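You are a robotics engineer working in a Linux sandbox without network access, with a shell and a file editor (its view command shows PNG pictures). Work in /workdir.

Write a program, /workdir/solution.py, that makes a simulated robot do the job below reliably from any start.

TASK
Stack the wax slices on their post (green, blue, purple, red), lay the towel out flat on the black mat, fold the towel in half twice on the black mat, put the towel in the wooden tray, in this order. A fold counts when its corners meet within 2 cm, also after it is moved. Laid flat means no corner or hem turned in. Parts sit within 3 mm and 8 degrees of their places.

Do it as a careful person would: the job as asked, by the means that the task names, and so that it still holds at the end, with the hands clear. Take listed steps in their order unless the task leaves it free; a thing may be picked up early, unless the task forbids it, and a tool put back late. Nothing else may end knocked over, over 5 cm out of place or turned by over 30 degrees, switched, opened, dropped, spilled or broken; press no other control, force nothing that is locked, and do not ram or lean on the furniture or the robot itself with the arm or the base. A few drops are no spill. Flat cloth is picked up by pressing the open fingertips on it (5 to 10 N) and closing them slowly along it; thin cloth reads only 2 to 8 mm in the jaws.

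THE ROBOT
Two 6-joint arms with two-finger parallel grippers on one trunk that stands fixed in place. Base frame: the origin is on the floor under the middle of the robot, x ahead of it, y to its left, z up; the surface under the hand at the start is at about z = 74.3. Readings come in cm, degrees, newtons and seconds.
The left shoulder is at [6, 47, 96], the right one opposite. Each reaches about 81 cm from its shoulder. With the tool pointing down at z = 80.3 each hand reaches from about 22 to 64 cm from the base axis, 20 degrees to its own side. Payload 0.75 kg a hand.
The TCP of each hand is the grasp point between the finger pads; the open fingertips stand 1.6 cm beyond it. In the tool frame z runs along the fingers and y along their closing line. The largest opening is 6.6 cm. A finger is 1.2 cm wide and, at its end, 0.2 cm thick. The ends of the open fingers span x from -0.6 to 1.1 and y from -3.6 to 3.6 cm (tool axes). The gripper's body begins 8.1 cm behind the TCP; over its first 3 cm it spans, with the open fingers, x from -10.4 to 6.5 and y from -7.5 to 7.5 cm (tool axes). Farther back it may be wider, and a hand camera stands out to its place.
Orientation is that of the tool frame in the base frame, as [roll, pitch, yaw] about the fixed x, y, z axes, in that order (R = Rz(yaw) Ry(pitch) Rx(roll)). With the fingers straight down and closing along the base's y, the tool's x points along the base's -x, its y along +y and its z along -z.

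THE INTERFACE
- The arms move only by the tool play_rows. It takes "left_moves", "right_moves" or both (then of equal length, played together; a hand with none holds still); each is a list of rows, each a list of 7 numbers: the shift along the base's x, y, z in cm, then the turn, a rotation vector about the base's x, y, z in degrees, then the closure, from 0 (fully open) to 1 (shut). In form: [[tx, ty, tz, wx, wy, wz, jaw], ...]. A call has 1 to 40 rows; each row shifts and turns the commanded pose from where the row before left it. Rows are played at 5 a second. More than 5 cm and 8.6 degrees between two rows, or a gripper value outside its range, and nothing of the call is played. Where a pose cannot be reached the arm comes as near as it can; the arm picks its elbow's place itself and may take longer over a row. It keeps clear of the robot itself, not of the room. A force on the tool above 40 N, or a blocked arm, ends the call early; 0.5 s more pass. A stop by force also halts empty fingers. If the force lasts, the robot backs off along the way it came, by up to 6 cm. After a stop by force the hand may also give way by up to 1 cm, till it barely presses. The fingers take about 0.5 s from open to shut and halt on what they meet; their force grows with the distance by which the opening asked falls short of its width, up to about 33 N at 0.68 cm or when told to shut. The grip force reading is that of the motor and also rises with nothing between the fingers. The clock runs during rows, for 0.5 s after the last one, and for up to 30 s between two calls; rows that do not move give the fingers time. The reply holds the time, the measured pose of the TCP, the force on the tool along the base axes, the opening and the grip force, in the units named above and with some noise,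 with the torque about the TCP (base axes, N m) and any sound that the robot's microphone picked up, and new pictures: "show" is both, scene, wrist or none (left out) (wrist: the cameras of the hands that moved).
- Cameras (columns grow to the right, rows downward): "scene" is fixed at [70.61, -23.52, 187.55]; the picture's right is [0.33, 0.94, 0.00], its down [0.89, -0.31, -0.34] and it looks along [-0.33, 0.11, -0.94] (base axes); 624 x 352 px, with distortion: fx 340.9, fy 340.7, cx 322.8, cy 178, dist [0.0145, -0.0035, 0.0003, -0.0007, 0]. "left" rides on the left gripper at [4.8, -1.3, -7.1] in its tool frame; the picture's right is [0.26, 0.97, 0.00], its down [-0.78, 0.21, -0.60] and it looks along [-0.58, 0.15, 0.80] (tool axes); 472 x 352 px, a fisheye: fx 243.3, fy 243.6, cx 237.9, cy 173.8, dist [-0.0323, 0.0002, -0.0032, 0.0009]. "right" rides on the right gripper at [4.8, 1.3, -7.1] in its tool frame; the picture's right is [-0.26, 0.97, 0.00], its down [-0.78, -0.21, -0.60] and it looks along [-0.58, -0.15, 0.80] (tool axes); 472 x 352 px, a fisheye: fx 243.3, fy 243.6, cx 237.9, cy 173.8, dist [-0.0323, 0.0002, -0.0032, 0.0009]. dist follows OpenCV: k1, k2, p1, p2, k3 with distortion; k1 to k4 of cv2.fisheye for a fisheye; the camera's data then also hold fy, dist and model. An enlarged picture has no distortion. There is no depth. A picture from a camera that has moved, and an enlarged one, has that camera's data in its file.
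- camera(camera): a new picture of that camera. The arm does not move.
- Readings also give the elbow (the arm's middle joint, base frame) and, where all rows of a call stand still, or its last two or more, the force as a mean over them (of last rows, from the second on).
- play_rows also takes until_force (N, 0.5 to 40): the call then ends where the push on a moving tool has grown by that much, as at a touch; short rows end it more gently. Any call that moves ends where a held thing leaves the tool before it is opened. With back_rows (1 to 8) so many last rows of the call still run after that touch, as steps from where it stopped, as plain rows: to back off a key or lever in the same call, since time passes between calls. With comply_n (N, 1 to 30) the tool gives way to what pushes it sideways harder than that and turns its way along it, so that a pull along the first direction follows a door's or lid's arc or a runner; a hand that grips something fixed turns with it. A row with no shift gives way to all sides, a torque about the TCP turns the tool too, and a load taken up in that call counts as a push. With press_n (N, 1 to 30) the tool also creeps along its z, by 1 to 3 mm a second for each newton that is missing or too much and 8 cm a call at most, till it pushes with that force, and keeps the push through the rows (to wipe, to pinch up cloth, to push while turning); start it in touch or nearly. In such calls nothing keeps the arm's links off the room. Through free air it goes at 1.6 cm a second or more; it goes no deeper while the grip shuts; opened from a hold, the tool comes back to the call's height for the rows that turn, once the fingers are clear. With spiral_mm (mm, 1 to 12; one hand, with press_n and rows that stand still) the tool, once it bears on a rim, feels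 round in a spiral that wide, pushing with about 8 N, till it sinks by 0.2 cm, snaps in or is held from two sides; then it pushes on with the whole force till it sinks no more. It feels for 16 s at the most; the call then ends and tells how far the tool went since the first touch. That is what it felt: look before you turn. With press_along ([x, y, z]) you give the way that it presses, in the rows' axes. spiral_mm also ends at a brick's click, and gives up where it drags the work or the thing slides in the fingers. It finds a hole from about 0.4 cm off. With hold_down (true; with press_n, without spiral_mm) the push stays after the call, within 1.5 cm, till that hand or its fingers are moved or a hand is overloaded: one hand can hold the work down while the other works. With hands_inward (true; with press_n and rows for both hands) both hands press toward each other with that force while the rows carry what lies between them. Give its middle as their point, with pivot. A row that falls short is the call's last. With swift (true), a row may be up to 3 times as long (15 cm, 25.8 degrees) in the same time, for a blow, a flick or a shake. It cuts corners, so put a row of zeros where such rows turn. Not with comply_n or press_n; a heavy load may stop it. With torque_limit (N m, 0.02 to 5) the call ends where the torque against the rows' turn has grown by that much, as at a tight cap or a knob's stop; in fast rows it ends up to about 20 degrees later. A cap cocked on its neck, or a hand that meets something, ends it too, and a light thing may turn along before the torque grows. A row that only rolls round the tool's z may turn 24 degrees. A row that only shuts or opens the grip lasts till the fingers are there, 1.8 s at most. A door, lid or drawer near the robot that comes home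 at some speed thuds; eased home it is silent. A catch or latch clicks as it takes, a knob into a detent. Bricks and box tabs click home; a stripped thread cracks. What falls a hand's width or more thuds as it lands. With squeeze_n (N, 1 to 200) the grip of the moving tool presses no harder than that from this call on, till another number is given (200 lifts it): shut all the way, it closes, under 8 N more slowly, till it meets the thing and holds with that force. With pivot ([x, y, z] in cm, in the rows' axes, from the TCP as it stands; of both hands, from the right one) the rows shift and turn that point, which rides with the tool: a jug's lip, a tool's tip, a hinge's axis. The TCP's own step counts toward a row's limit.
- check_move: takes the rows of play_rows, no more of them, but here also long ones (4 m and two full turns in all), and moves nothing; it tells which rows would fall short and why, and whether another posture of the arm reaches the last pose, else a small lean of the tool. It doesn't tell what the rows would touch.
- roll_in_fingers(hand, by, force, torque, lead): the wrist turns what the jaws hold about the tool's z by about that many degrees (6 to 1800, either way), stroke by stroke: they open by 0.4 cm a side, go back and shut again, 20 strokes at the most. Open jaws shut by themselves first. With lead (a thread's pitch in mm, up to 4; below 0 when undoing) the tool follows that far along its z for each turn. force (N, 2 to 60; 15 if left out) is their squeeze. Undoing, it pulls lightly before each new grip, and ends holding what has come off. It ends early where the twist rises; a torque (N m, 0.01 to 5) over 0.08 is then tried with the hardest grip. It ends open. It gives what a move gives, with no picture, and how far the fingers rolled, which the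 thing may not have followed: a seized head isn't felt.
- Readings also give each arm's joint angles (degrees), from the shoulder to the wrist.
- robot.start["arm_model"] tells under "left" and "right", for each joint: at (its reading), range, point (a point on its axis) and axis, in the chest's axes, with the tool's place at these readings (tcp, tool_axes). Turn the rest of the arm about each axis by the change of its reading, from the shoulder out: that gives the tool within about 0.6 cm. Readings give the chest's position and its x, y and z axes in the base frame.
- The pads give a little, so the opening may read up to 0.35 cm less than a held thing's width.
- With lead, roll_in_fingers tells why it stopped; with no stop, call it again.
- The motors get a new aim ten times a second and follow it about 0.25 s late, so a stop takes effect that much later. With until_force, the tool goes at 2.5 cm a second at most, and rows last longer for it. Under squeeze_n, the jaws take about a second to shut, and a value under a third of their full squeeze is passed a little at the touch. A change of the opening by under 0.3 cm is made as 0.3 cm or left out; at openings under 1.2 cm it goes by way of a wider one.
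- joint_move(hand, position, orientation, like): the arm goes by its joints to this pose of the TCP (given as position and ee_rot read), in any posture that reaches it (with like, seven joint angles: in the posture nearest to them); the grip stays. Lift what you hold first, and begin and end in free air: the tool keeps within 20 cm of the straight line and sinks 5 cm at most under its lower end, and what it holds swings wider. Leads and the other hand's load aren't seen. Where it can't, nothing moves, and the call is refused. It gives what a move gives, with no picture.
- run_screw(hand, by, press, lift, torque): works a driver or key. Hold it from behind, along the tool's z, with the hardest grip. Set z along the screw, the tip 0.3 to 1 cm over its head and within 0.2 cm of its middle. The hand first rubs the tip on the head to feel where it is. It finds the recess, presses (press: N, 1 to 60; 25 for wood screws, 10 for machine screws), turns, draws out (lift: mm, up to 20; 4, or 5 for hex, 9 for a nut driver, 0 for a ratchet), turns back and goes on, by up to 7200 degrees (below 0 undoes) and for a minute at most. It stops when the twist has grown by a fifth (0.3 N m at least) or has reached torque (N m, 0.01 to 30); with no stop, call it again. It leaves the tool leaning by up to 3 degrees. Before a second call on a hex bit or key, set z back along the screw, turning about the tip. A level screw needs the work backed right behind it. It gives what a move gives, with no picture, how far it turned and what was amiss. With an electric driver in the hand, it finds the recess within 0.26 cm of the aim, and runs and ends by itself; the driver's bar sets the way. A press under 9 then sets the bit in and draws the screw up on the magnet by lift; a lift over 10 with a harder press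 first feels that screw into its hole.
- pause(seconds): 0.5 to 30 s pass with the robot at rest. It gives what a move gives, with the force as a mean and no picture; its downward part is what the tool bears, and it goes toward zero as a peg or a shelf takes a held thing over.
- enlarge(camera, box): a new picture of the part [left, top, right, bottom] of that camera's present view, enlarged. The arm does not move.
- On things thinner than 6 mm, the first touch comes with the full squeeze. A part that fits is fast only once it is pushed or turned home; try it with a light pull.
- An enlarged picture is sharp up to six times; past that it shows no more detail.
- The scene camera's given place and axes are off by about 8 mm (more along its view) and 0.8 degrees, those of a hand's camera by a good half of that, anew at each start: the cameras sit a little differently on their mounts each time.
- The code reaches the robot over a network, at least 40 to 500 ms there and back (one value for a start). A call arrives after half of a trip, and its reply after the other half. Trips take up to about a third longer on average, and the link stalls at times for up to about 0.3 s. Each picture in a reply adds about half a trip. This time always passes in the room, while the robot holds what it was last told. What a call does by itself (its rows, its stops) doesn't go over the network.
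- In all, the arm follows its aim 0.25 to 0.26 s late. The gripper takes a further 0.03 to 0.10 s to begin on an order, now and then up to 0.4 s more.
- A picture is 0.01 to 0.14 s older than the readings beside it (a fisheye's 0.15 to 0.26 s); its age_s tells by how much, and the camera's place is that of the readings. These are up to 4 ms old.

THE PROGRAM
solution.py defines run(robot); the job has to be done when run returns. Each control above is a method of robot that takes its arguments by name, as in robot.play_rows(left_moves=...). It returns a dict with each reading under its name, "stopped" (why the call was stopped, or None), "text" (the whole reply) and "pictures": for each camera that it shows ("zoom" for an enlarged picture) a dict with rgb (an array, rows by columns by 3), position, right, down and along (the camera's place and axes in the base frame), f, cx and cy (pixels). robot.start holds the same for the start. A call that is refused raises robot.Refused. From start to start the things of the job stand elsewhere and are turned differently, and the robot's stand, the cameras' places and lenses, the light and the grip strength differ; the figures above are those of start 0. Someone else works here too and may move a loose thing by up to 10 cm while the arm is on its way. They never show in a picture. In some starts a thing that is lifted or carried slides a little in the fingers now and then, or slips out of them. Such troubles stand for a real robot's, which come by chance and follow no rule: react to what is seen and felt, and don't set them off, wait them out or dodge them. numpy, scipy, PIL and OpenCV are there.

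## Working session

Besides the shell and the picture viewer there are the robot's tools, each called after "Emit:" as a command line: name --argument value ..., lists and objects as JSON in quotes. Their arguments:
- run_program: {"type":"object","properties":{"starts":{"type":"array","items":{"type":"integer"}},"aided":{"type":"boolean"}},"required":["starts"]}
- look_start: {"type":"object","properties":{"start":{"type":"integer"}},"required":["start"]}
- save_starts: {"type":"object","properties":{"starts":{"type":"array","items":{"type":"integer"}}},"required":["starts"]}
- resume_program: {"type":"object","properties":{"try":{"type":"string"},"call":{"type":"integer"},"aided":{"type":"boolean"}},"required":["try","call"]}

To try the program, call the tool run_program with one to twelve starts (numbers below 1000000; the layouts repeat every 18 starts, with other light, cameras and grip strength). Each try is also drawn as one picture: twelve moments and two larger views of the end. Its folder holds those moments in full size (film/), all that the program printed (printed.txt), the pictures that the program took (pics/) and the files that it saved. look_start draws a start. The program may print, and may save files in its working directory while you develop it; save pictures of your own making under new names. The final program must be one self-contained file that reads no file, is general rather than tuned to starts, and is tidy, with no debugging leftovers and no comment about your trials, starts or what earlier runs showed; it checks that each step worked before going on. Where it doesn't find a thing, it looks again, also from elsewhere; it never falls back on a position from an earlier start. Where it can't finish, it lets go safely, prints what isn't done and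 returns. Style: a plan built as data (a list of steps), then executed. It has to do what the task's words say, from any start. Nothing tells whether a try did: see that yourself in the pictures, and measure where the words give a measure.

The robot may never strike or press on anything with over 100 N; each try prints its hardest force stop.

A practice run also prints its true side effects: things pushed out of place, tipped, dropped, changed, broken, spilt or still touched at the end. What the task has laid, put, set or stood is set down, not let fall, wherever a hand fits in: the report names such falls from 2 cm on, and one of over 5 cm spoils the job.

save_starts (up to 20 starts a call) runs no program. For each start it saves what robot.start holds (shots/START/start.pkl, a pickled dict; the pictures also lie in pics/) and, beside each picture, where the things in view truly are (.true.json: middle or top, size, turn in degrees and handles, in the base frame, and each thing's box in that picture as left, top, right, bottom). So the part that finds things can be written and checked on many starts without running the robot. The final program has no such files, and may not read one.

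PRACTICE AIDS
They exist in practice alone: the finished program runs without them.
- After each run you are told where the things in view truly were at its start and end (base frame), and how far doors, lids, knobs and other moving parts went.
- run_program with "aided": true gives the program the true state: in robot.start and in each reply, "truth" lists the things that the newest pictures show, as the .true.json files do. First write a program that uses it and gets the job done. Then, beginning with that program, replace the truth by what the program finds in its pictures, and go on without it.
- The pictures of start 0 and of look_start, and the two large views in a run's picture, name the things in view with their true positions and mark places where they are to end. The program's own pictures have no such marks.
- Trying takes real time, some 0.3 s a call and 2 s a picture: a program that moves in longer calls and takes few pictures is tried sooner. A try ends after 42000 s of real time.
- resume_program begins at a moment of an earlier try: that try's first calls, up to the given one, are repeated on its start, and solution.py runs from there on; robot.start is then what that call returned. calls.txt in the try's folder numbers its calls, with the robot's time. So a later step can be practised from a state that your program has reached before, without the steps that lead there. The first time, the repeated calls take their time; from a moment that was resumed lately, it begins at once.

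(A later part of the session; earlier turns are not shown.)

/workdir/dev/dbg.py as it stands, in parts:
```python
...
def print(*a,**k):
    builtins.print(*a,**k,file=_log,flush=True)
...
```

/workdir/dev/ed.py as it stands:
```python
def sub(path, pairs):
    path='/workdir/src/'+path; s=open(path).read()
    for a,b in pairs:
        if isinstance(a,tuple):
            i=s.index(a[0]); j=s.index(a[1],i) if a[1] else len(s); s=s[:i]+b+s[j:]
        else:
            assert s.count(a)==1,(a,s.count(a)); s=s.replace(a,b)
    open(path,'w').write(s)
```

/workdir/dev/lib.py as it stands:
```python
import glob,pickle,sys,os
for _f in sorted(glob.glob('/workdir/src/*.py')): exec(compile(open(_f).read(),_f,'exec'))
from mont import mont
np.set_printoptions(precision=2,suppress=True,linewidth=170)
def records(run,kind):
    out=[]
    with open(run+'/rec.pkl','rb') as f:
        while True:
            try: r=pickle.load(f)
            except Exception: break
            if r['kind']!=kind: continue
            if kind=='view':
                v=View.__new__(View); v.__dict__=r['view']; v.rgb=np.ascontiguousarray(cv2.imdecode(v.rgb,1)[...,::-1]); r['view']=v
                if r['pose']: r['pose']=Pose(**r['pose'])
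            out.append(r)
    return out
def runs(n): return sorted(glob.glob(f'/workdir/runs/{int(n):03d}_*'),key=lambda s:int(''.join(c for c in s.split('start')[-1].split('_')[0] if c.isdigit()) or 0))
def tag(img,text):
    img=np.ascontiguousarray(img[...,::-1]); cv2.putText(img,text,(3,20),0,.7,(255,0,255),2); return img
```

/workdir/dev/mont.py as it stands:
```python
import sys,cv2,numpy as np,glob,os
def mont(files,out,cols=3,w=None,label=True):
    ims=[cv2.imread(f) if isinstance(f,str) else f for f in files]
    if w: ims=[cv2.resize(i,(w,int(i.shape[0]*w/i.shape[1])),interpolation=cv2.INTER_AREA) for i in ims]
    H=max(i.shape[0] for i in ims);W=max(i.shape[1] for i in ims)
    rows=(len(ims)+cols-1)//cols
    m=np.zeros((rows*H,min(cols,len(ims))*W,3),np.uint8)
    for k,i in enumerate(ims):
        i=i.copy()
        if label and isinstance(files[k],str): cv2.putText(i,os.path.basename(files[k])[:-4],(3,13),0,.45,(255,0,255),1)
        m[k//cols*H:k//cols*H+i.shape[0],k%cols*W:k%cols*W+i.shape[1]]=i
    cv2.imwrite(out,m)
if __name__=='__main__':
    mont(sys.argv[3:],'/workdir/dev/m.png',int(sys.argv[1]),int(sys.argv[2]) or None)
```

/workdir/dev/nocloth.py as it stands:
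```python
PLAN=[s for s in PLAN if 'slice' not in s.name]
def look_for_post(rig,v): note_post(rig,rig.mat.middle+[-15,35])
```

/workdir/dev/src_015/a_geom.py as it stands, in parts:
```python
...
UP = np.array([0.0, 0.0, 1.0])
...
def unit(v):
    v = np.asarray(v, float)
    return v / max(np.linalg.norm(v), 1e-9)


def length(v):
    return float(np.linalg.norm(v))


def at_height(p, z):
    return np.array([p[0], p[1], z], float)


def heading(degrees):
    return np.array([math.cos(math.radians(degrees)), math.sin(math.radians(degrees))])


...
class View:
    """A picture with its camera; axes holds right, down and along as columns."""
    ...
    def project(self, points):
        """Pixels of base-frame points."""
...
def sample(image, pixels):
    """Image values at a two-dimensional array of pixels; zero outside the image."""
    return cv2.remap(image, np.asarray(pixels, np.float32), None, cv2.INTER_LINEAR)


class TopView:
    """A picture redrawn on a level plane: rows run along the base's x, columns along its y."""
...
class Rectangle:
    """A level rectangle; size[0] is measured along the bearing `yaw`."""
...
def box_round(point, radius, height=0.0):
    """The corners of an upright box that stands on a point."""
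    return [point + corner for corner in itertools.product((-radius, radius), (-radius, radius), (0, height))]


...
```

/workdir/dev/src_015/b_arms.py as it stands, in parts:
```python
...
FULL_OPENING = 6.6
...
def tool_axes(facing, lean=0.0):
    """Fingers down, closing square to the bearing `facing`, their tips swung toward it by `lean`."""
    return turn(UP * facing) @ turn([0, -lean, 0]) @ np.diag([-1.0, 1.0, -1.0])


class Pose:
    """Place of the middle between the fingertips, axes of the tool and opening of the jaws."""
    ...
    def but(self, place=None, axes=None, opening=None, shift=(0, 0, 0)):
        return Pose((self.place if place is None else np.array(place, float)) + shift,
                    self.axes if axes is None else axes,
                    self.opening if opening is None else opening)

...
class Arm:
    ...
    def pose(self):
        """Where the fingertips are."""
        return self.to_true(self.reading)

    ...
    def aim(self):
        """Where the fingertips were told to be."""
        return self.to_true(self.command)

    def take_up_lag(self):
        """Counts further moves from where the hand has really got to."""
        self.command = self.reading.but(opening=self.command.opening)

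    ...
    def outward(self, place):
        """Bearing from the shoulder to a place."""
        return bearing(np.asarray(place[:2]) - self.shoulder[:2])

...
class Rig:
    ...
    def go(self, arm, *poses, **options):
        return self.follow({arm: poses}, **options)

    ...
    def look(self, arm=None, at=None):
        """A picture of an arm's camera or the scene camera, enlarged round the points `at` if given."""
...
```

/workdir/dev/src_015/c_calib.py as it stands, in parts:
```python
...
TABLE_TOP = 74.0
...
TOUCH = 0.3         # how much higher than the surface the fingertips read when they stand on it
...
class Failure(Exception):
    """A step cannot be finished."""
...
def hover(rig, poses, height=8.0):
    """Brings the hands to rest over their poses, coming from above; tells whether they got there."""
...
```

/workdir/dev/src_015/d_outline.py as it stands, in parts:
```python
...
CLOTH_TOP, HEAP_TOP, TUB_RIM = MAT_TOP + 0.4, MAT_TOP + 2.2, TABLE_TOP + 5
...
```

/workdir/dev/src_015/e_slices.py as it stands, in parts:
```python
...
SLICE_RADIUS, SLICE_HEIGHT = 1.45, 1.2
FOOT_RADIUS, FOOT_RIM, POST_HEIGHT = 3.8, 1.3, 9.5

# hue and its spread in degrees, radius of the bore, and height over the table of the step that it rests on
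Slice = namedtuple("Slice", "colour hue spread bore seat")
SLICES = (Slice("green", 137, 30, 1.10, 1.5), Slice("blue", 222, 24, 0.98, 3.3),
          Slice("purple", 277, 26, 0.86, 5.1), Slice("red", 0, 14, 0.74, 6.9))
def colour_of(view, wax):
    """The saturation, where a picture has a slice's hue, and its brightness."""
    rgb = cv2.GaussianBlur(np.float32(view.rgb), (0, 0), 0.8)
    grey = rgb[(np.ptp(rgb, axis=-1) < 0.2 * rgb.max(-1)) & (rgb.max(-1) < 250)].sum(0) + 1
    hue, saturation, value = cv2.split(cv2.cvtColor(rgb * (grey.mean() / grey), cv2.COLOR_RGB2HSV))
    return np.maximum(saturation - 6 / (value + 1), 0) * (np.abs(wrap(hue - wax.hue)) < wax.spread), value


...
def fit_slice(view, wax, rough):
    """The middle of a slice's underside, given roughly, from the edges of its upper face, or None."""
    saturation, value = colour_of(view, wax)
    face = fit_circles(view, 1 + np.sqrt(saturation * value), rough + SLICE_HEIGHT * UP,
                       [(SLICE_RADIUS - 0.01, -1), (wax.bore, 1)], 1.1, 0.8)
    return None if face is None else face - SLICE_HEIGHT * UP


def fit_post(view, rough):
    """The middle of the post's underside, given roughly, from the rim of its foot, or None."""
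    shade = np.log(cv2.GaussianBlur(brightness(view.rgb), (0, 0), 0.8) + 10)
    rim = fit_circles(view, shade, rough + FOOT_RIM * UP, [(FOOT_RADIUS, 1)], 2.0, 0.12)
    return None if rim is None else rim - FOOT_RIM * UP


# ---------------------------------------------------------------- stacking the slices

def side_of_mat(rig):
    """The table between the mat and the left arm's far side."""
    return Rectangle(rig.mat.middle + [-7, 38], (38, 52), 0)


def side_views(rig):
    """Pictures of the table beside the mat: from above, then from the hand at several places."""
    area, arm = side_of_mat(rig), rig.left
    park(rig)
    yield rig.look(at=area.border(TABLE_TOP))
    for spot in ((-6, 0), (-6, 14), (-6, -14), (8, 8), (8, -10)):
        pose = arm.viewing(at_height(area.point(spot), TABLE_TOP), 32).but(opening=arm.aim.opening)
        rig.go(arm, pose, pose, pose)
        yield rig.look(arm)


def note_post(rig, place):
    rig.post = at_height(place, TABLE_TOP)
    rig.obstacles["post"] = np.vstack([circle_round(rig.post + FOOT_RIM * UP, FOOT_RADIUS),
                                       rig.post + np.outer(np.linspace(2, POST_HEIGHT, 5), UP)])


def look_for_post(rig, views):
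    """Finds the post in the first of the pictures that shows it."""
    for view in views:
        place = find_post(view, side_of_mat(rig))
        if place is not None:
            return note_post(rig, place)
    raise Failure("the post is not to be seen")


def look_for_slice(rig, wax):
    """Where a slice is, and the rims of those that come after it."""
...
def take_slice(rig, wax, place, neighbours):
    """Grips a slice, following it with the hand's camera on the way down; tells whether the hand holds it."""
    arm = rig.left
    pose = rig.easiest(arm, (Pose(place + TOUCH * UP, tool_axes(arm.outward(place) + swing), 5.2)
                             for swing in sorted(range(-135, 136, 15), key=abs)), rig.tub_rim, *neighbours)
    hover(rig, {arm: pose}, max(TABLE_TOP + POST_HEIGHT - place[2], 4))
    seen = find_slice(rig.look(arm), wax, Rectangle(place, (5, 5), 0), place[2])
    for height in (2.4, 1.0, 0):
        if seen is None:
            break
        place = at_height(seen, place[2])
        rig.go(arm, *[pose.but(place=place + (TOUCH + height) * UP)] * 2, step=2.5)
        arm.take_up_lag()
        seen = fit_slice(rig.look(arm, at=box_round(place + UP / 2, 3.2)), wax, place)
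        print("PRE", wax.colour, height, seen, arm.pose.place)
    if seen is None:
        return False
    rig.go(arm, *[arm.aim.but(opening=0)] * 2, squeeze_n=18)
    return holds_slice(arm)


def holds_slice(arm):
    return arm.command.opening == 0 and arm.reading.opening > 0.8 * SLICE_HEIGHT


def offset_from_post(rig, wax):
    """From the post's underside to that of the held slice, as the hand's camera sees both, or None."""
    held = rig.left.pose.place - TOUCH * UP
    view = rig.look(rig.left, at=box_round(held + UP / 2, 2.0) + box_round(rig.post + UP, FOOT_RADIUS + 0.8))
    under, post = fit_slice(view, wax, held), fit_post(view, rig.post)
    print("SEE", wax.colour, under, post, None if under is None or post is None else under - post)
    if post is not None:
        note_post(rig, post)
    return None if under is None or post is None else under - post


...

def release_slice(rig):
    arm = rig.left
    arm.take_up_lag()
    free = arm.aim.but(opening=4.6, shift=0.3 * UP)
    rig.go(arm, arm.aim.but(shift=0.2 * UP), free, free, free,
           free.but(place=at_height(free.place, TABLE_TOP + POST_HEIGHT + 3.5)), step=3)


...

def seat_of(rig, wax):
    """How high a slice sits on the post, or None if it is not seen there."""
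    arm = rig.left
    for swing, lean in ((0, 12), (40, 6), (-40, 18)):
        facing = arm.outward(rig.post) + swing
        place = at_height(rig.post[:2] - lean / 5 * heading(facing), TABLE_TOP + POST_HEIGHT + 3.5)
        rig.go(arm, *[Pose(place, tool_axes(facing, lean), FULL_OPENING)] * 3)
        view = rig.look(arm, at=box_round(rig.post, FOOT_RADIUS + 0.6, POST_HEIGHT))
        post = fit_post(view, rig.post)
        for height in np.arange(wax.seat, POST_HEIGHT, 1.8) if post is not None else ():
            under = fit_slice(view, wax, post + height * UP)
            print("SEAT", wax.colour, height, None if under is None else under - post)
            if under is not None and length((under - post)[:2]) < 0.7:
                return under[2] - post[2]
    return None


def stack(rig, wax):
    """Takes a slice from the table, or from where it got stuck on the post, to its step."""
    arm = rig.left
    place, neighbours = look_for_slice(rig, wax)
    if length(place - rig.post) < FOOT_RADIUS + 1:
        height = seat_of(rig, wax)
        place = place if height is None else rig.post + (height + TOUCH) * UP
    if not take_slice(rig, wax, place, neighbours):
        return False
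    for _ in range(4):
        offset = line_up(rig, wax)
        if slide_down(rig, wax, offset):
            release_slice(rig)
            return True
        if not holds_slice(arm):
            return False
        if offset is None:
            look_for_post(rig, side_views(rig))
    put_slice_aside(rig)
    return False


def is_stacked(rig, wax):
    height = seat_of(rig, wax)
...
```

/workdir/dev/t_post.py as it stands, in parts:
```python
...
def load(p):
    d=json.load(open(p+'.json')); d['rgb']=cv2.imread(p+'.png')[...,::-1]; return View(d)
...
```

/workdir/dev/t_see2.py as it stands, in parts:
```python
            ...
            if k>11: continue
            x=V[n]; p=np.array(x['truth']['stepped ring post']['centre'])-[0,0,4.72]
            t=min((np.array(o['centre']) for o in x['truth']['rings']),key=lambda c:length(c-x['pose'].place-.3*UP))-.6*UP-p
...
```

```bash
cd /workdir/dev; python3 - <<'EOF'
from ed import sub
sub('e_slices.py',[
('''

# ---------------------------------------------------------------- stacking the slices
''','''

def height_on_post(view, wax, post):
    """How high on the post a slice's colour begins, on the side that faces the camera, or None."""
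    heights = np.arange(0.3, POST_HEIGHT + SLICE_HEIGHT, 0.1)
    wall = post + SLICE_RADIUS * unit(at_height(view.position - post, 0)) + np.outer(heights, UP)
    coloured = ndimage.binary_opening(sample(colour_of(view, wax)[0], view.project([wall]))[0] > 0.25, np.ones(8))
    return heights[coloured][0] if coloured.any() else None


# ---------------------------------------------------------------- stacking the slices
'''),
('''    """The table between the mat and the left arm's far side."""
    return Rectangle(rig.mat.middle + [-7, 38], (38, 52), 0)''','''    """The left half of the mat and the table beside it."""
    return Rectangle(rig.mat.middle + [-7, 32], (38, 64), 0)'''),
("((-6, 0), (-6, 14), (-6, -14), (8, 8), (8, -10))","((-6, 6), (-6, 20), (-6, -12), (8, 14), (8, -8))"),
(("def offset_from_post(","def release_slice("),'''def upright_at(arm, place, opening=0.0):
    return Pose(place, tool_axes(arm.outward(place)), opening)


def line_up(rig, wax):
    """Steers the held slice over the post's tip by sight.

    Returns where the fingertips would be with the slice's underside at the post's, or None.
    """
    arm = rig.left
    over = upright_at(arm, rig.post + (POST_HEIGHT + 4) * UP)
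    rig.go(arm, arm.aim.but(place=at_height(arm.aim.place, over.place[2])), over, over, over, step=3)
    for _ in range(6):
        held = arm.pose.place - TOUCH * UP
        view = rig.look(arm, at=box_round(held + UP / 2, 2.0) + box_round(rig.post + UP, FOOT_RADIUS + 0.8))
        under, post = fit_slice(view, wax, held), fit_post(view, rig.post)
        print("SEE", wax.colour, under, post, None if under is None or post is None else under - post)
        if under is None or post is None or not holds_slice(arm):
            break
        note_post(rig, post)
        base = arm.pose.place + post - under
        if length((under - post)[:2]) < 0.25 and under[2] - post[2] < POST_HEIGHT + 2.2:
            return base
        arm.take_up_lag()
        rig.go(arm, *[upright_at(arm, base + (POST_HEIGHT + 1.1) * UP)] * 2, step=1.5)
    return None


def slide_down(rig, wax, base):
    """Lowers the held slice along the post, and rocks it off the shoulders that catch it."""
    arm = rig.left

    def height():
        return arm.pose.place[2] - base[2]

    for _ in range(10):
        if height() < wax.seat + 0.7 or not holds_slice(arm):
            break
        goal = max(height() - 2.2, wax.seat - 0.2)
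        arm.take_up_lag()
        rig.go(arm, *[upright_at(arm, base + goal * UP)] * 2, step=0.5, until_force=9)
        print("DOWN", wax.colour, round(goal, 1), arm.pose.place - base)
        if height() > goal + 1.0:
            arm.take_up_lag()
            rocking = [arm.aim.but(shift=at_height(0.45 * heading(angle), 0)) for angle in (0, 180, 0, 90, 270, 90)]
            rig.go(arm, *rocking, arm.aim, step=0.3, press_n=3)


'''),
(("def seat_of(",None),'''def seat_of(rig, wax):
    """How high a slice sits on the post, or None if it is not there."""
    arm = rig.left
    for swing, lean in ((0, 12), (40, 6), (-40, 18)):
        facing = arm.outward(rig.post) + swing
        place = at_height(rig.post[:2] - lean / 5 * heading(facing), TABLE_TOP + POST_HEIGHT + 3.5)
        rig.go(arm, *[Pose(place, tool_axes(facing, lean), FULL_OPENING)] * 3)
        view = rig.look(arm, at=box_round(rig.post, FOOT_RADIUS + 0.6, POST_HEIGHT))
        post = fit_post(view, rig.post)
        if post is not None:
            note_post(rig, post)
            print("SEAT", wax.colour, post, height_on_post(view, wax, post))
            return height_on_post(view, wax, post)
        look_for_post(rig)
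    raise Failure("the post is not to be made out")


def stack(rig, wax):
    """Takes a slice to its step from the table, or from where it is stuck on the post."""
    arm, height = rig.left, seat_of(rig, wax)
    if height is None:
        if not take_slice(rig, wax, *look_for_slice(rig, wax)):
            return False
        base = line_up(rig, wax)
        if base is None and holds_slice(arm):
            look_for_post(rig)
            base = line_up(rig, wax)
        if base is None:
            return False
    elif height > wax.seat + SEAT_TOLERANCE:
        base = rig.post + TOUCH * UP
        grip = upright_at(arm, base + height * UP, 5.2)
        hover(rig, {arm: grip}, POST_HEIGHT + 1 - height)
        rig.go(arm, grip, grip, *[grip.but(opening=0)] * 2, step=1.5, squeeze_n=WAX_SQUEEZE)
    else:
        return True
    slide_down(rig, wax, base)
    release_slice(rig)
    return True


def is_stacked(rig, wax):
    height = seat_of(rig, wax)
    return height is not None and height <= wax.seat + SEAT_TOLERANCE
'''),
("squeeze_n=18","squeeze_n=WAX_SQUEEZE"),
("FOOT_RADIUS, FOOT_RIM, POST_HEIGHT = 3.8, 1.3, 9.5\n","FOOT_RADIUS, FOOT_RIM, POST_HEIGHT = 3.8, 1.3, 9.5\nWAX_SQUEEZE = 18\nSEAT_TOLERANCE = 0.8        # a slice that is stuck sits a whole step too high\n"),
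('''def look_for_post(rig, views):
    """Finds the post in the first of the pictures that shows it."""
    for view in views:''','''def look_for_post(rig):
    for view in side_views(rig):'''),
])
sub('g_plan.py',[("look_for_post(rig, side_views(rig))","look_for_post(rig)")])
EOF
sed -i 's/look_for_post(rig,v)/look_for_post(rig)/' nocloth.py
cat > t_see3.py <<'EOF'
from lib import *
import collections
E=collections.defaultdict(list)
for d in pickle.load(open('see.pkl','rb')):
    if d['kind']=='PRE': continue
    v=View.__new__(View); v.__dict__=d['view']; w=[w for w in SLICES if w.colour==d['col']][0]
    p=np.array(d['truth']['stepped ring post']['centre'])-[0,0,4.72]
    on=[o['centre'][2]-74.6 for o in d['truth']['rings'] if length((o['centre']-p)[:2])<.5 and o['centre'][2]<84]
    if d['kind']=='SEE' and not 2<d['pose']['place'][2]-74.3<9: continue
    f=fit_post(v,p)
    if f is None or not on: E['nopost'].append(0); continue
    h=height_on_post(v,w,f); E[d['kind'],d['col']].append(np.nan if h is None else h-max(on))
    if d['kind']=='SEAT':
        for o in SLICES[SLICES.index(w)+1:]:
            if height_on_post(v,o,f) is not None: print('FALSE',d['run'],d['n'],o.colour)
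for k,v in E.items(): print(k,len(v),np.isnan(v).sum(),np.nanpercentile(v,[0,10,50,90,100]))
EOF
python3 -W ignore t_see3.py; for r in ../runs/015_start{19,20,22,23,25,27,29}; do echo $r; grep -E "^(OFFSETS|LAID|DRAG|INTRAY|FOLDED)|DID (fold|put|lay).*False|CHECK (fold|put|lay).*False" $r/log.txt | sed 's/_the_towel//' | cut -c1-140; done
```

```text
('SEE', 'green') 88 0 [-0.5 -0.1  0.1  0.5  1.2]
nopost 4 0 [0. 0. 0. 0. 0.]
('SEAT', 'green') 18 0 [0.1  0.17 0.3  0.6  0.6 ]
('SEE', 'blue') 44 0 [-0.3  0.1  0.2  0.4  0.6]
('SEAT', 'blue') 10 0 [0.1  0.1  0.25 0.43 0.7 ]
('SEE', 'purple') 23 0 [-0.2   0.1   0.2   0.38  1.1 ]
('SEAT', 'purple') 8 0 [0.2  0.2  0.25 0.43 0.5 ]
('SEAT', 'red') 7 0 [0.2  0.26 0.3  0.5  0.5 ]
('SEE', 'red') 4 0 [0.2  0.23 0.3  0.37 0.4 ]
../runs/015_start19
LAID [[35.5, 15.3, 74.6], [62.5, 15.9, 74.9], [62.6, -19.8, 75.0], [35.2, -20.5, 74.6]] 1.0
FOLDED? (36.0, 14.0) [37.13 16.04] 89 535 4
OFFSETS fold_once B-A [1.4 0.6 0.9] C-D [0.9 1.6 1.5] D-A [ -0.1 -35.7   0. ] max 36.3
DRAG 13
FOLDED? (18.0, 14.0) [18.92 16.64] -87 268 5
OFFSETS fold_again B-A [1.9 1.  0.4] C-D [-0.5  0.2 -1.2] D-A [2.1 0.3 2.2] max 2.1
INTRAY? [19.04 15.32] 263 -0.11796039938875857 [-2.98 -0.44]
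OFFSETS put_in_the_tray B-A [1.3 0.5 0.5] C-D [ 1.7  0.9 -0.3] D-A [-0.3 -0.3  1.4] max 1.9
../runs/015_start20
LAID [[34.8, 10.6, 74.6], [61.8, 10.8, 74.6], [62.3, -24.6, 74.9], [35.0, -25.2, 75.0]] 1.0
FOLDED? (36.0, 14.0) [37.12 15.66] -88 514 4
OFFSETS fold_once B-A [-0.1  0.2  0.6] C-D [0.6 1.7 0.9] D-A [  0.9 -35.8   0.5] max 36.0
DRAG 8
FOLDED? (18.0, 14.0) [20.08 15.8 ] -87 272 5
OFFSETS fold_again B-A [0.3 1.1 0.2] C-D [ 1.3  1.1 -0.3] D-A [-0.5  0.2  1.1] max 1.7
INTRAY? [19.   15.89] 271 -0.7512937004487661 [-2.05  0.09]
OFFSETS put_in_the_tray B-A [-0.2  0.2  0.5] C-D [1.8 1.6 0.2] D-A [-1.6 -1.2  0.8] max 2.4
../runs/015_start22
LAID [[33.8, 17.9, 74.8], [61.5, 18.1, 74.7], [62.3, -17.0, 74.8], [34.5, -17.9, 74.6]] 1.0
FOLDED? (36.0, 14.0) [37.49 14.42] -89 500 4
OFFSETS fold_once B-A [0.5 0.5 0.9] C-D [-0.8  1.6  0.9] D-A [  1.3 -36.1  -0.1] max 36.6
DRAG 16
FOLDED? (18.0, 14.0) [19.24 14.19] -86 254 4
OFFSETS fold_again B-A [0.5 0.5 0.4] C-D [-0.8  0.4 -1. ] D-A [1.4 0.9 1.8] max 1.7
INTRAY? [19.21 14.53] 258 0.20137947558189317 [-1.6  -1.01]
OFFSETS put_in_the_tray B-A [0.5 0.4 0.5] C-D [-0.1  1.3 -1.1] D-A [0.9 0.2 2. ] max 1.7
../runs/015_start23
LAID [[34.5, 11.8, 74.6], [61.6, 10.2, 75.5], [61.9, -24.8, 75.0], [34.2, -24.4, 74.6]] 1.0
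FOLDED? (36.0, 14.0) [37.46 14.23] 89 488 4
OFFSETS fold_once B-A [0.5 0.6 0.8] C-D [-0.5  1.9  0.6] D-A [ -0.4 -36.2   0. ] max 36.8
DRAG 10
FOLDED? (18.0, 14.0) [19.06 13.99] -89 245 5
OFFSETS fold_again B-A [0.9 0.8 0.5] C-D [-0.6  0.3 -1. ] D-A [1.6 0.3 2.1] max 1.6
INTRAY? [18.91 14.41] 252 0.08012325719686153 [-2.25 -0.95]
OFFSETS put_in_the_tray B-A [1.1 0.3 0.6] C-D [ 0.8  1.1 -0.8] D-A [ 0.8 -0.6  1.9] max 1.7
../runs/015_start25
LAID [[30.1, 7.3, 74.6], [57.3, 7.0, 75.0], [55.9, -28.2, 75.7], [28.5, -28.6, 74.6]] 1.0
FOLDED? (36.0, 14.0) [37.   15.35] 87 510 4
OFFSETS fold_once B-A [0.  0.6 0.5] C-D [-0.5  2.2  0.5] D-A [ -1.4 -35.9   0. ] max 36.5
DRAG 3
FOLDED? (18.0, 14.0) [19.46 15.07] 83 263 4
OFFSETS fold_again B-A [0.5 1.3 0. ] C-D [-1.4  0.5 -1.1] D-A [3.2 1.5 2.2] max 3.5
INTRAY? [18.71 14.77] 230 -0.5974946998100297 [-2.06  0.47]
OFFSETS put_in_the_tray B-A [-0.4  0.7  0.4] C-D [-0.6  0.1 -0.4] D-A [1.2 1.4 2.1] max 1.8
../runs/015_start27
LAID [[29.3, 6.8, 75.0], [56.8, 7.1, 74.8], [57.0, -28.2, 75.3], [29.8, -29.2, 74.6]] 1.0
FOLDED? (36.0, 14.0) [37.38 15.58] 88 524 5
OFFSETS fold_once B-A [2.  1.1 0. ] C-D [-0.7  2.2  0.5] D-A [ -0.2 -36.1  -0.5] max 37.3
DRAG 1
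FOLDED? (18.0, 14.0) [18.89 16.18] 89 263 5
OFFSETS fold_again B-A [ 2.5  1.7 -0.5] C-D [-1.  -0.1 -0.6] D-A [1.7 0.9 1.3] max 3.0
INTRAY? [19.36 16.24] 271 -0.1019478431697518 [-3.62  0.61]
OFFSETS put_in_the_tray B-A [ 2.1  0.8 -0.1] C-D [ 2.1  1.9 -0.9] D-A [-2.  -2.1  1.6] max 5.0
../runs/015_start29
LAID [[39.4, 15.2, 74.8], [66.4, 15.6, 75.5], [68.4, -19.2, 74.9], [41.1, -20.8, 75.3]] 1.0
FOLDED? (36.0, 14.0) [37.1  15.96] -88 534 5
OFFSETS fold_once B-A [-3.1 -2.1 -0.3] C-D [-3.3 -1.   0.4] D-A [  1.  -36.   -0.3] max 37.1
DRAG 15
FOLDED? (18.0, 14.0) [18.93 15.9 ] -88 268 5
OFFSETS fold_again B-A [-2.9 -1.8  0. ] C-D [-3.7  2.3 -1.3] D-A [ 1.7 -2.2  1.8] max 4.6
INTRAY? [19.12 15.44] 272 -0.920485123656972 [-1.5  -0.24]
OFFSETS put_in_the_tray B-A [-2.7 -1.9  0.2] C-D [-2.3  2.5 -1.3] D-A [ 0.3 -2.7  1.7] max 3.4
```

```bash
cd /workdir/dev; sed -i 's/SEAT_TOLERANCE = 0.8/SEAT_TOLERANCE = 1.1/' ../src/e_slices.py
cat > t_fold.py <<'EOF'
from lib import *
import re
F=[]
for r in runs(sys.argv[1]):
    V={x['n']:x for x in records(r,'view')}; row=[]
    for l in open(r+'/log.txt').read().split('\n'):
        if m:=re.search(r' view (\d+)',l): n=int(m[1])
        if l.startswith(('LAID','OFFSETS')):
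            v=V[n]; m=np.array(v['truth']['towel']['centre']); t=TopView(v['view'],m-[17,21],m+[17,21],CLOTH_TOP+.5,0.125); im=t.rgb.copy()
            for c in v['truth']['towel']['own_corners']: cv2.circle(im,tuple(np.int32((np.array(c[:2])-t.low)/t.cell)[::-1].tolist()),2,(255,0,0),-1)
            row.append(tag(im[::-1,::-1],f"{r.split('start')[-1]}:{n}"))
    if row: F+=(row+[row[0]*0]*4)[:4]
mont(F,'m.png',4)
EOF
python3 -W ignore t_fold.py 15; for s in 29 27 19 22; do echo == $s; sed -n '/STEP fold the towel once/,/DID fold/p' ../runs/015_start$s/log.txt | grep -v " view " | sed -E 's/ t=\S+ rt=\S+//; s/err \[[^]]*\]//' | cut -c1-110 | grep -E "CORRECT|HOLD|TARGET" ; done
```

```text
== 29
CORRECT left [67.49 16.2 ] [68.04 15.46]
CORRECT right [ 69.3  -18.79] [ 69.17 -18.77]
HOLD 0 left [-1.57 -2.53] [-0.59 -0.81] 0.24
HOLD 0 right [-1.56  2.7 ] [-0.16  0.99] 0.38
TARGET [39.79 15.67] [40.75 15.19]
TARGET [ 41.74 -20.57] [ 41.55 -20.01]
== 27
CORRECT left [57.11  7.87] [57.09  7.69]
CORRECT right [ 57.6  -27.81] [ 57.45 -27.73]
HOLD 0 left [-1.86 -2.15] [-0.66 -0.76] 0.24
HOLD 0 right [-2.26  1.86] [-0.72  0.69] 0.26
TARGET [29.34  7.24] [30.31  6.92]
TARGET [ 29.86 -29.  ] [ 30.17 -28.65]
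== 19
CORRECT left [62.7  15.19] [63.13 15.05]
CORRECT right [ 63.06 -20.57] [ 63.3  -20.49]
HOLD 0 left [-1.58 -2.33] [-0.6 -0.8] 0.24
HOLD 0 right [-1.91  2.  ] [-0.71  0.71] 0.25
TARGET [35.75 15.1 ] [36.45 14.33]
TARGET [ 35.22 -21.17] [ 36.22 -20.61]
== 22
CORRECT left [62.46 18.36] [62.21 18.02]
CORRECT right [ 63.17 -17.26] [ 63.06 -16.6 ]
HOLD 0 left [-1.9  -2.22] [-0.68 -0.74] 0.22
HOLD 0 right [-1.83  1.95] [-0.7   0.71] 0.25
TARGET [34.83 18.2 ] [34.91 17.98]
TARGET [ 34.99 -17.81] [ 36.12 -17.59]Traceback (most recent call last):
  File "/workdir/dev/t_fold.py", line 9, in <module>
    v=V[n]; m=np.array(v['truth']['towel']['centre']); t=TopView(v['view'],m-[17,21],m+[17,21],CLOTH_TOP+.5,0.125); im=t.rgb.copy()
                                                                           ~^~~~~~~~
ValueError: operands could not be broadcast together with shapes (3,) (2,) 
```

View /workdir/dev/m.png

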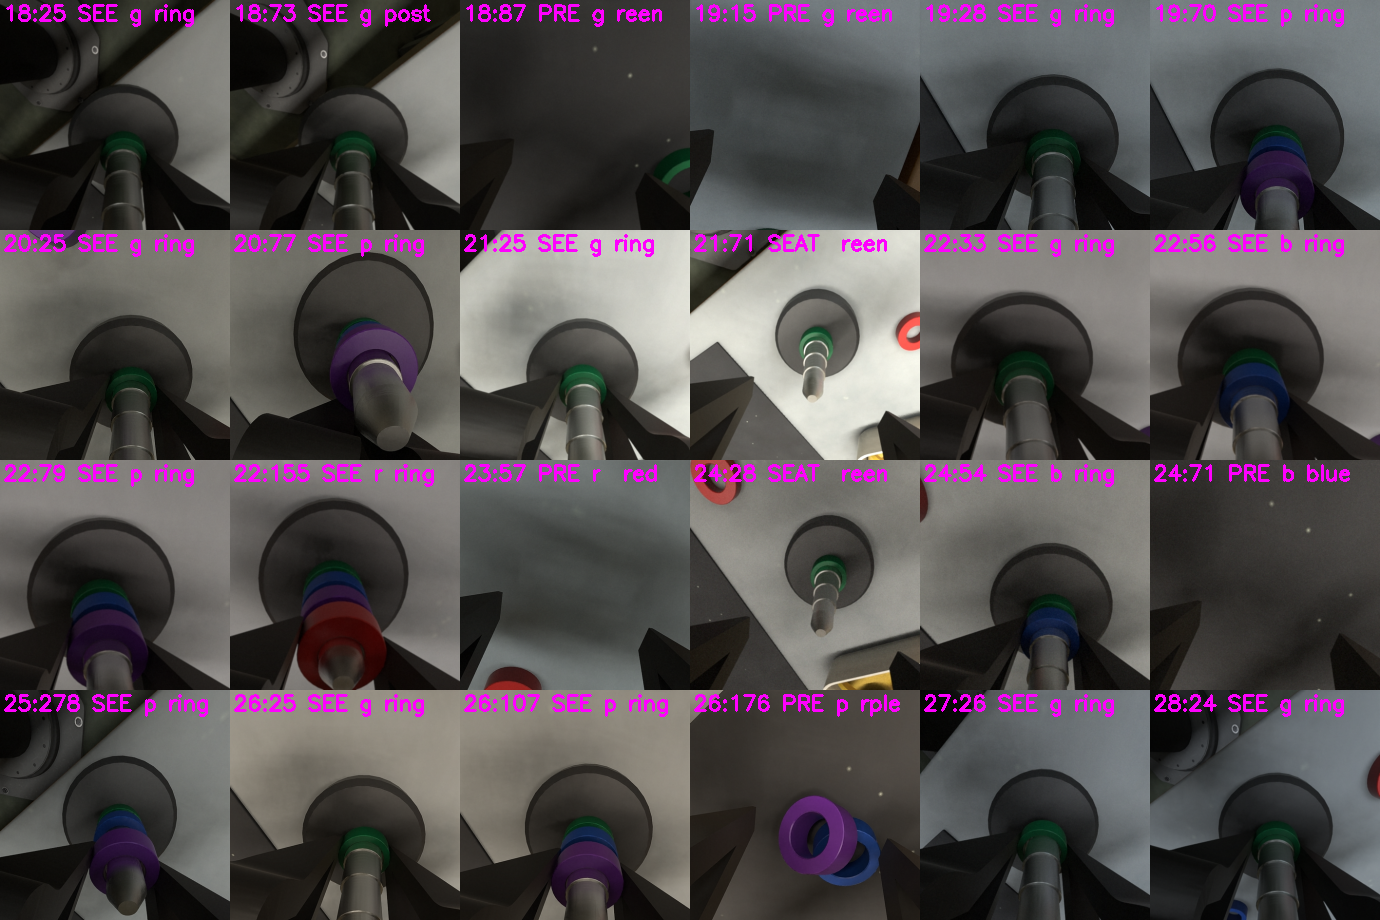

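```bash
cd /workdir/dev; sed -i "s/\['towel'\]\['centre'\])/['towel']['centre'][:2])/; s/0.125/0.16/; s/mont(F,'m.png',4)/mont([F[4*i+j] for j in range(4) for i in range(len(F)\/\/4)],'m.png',len(F)\/\/4)/" t_fold.py; python3 -W ignore t_fold.py 15 && echo ok
```

```text
ok
```

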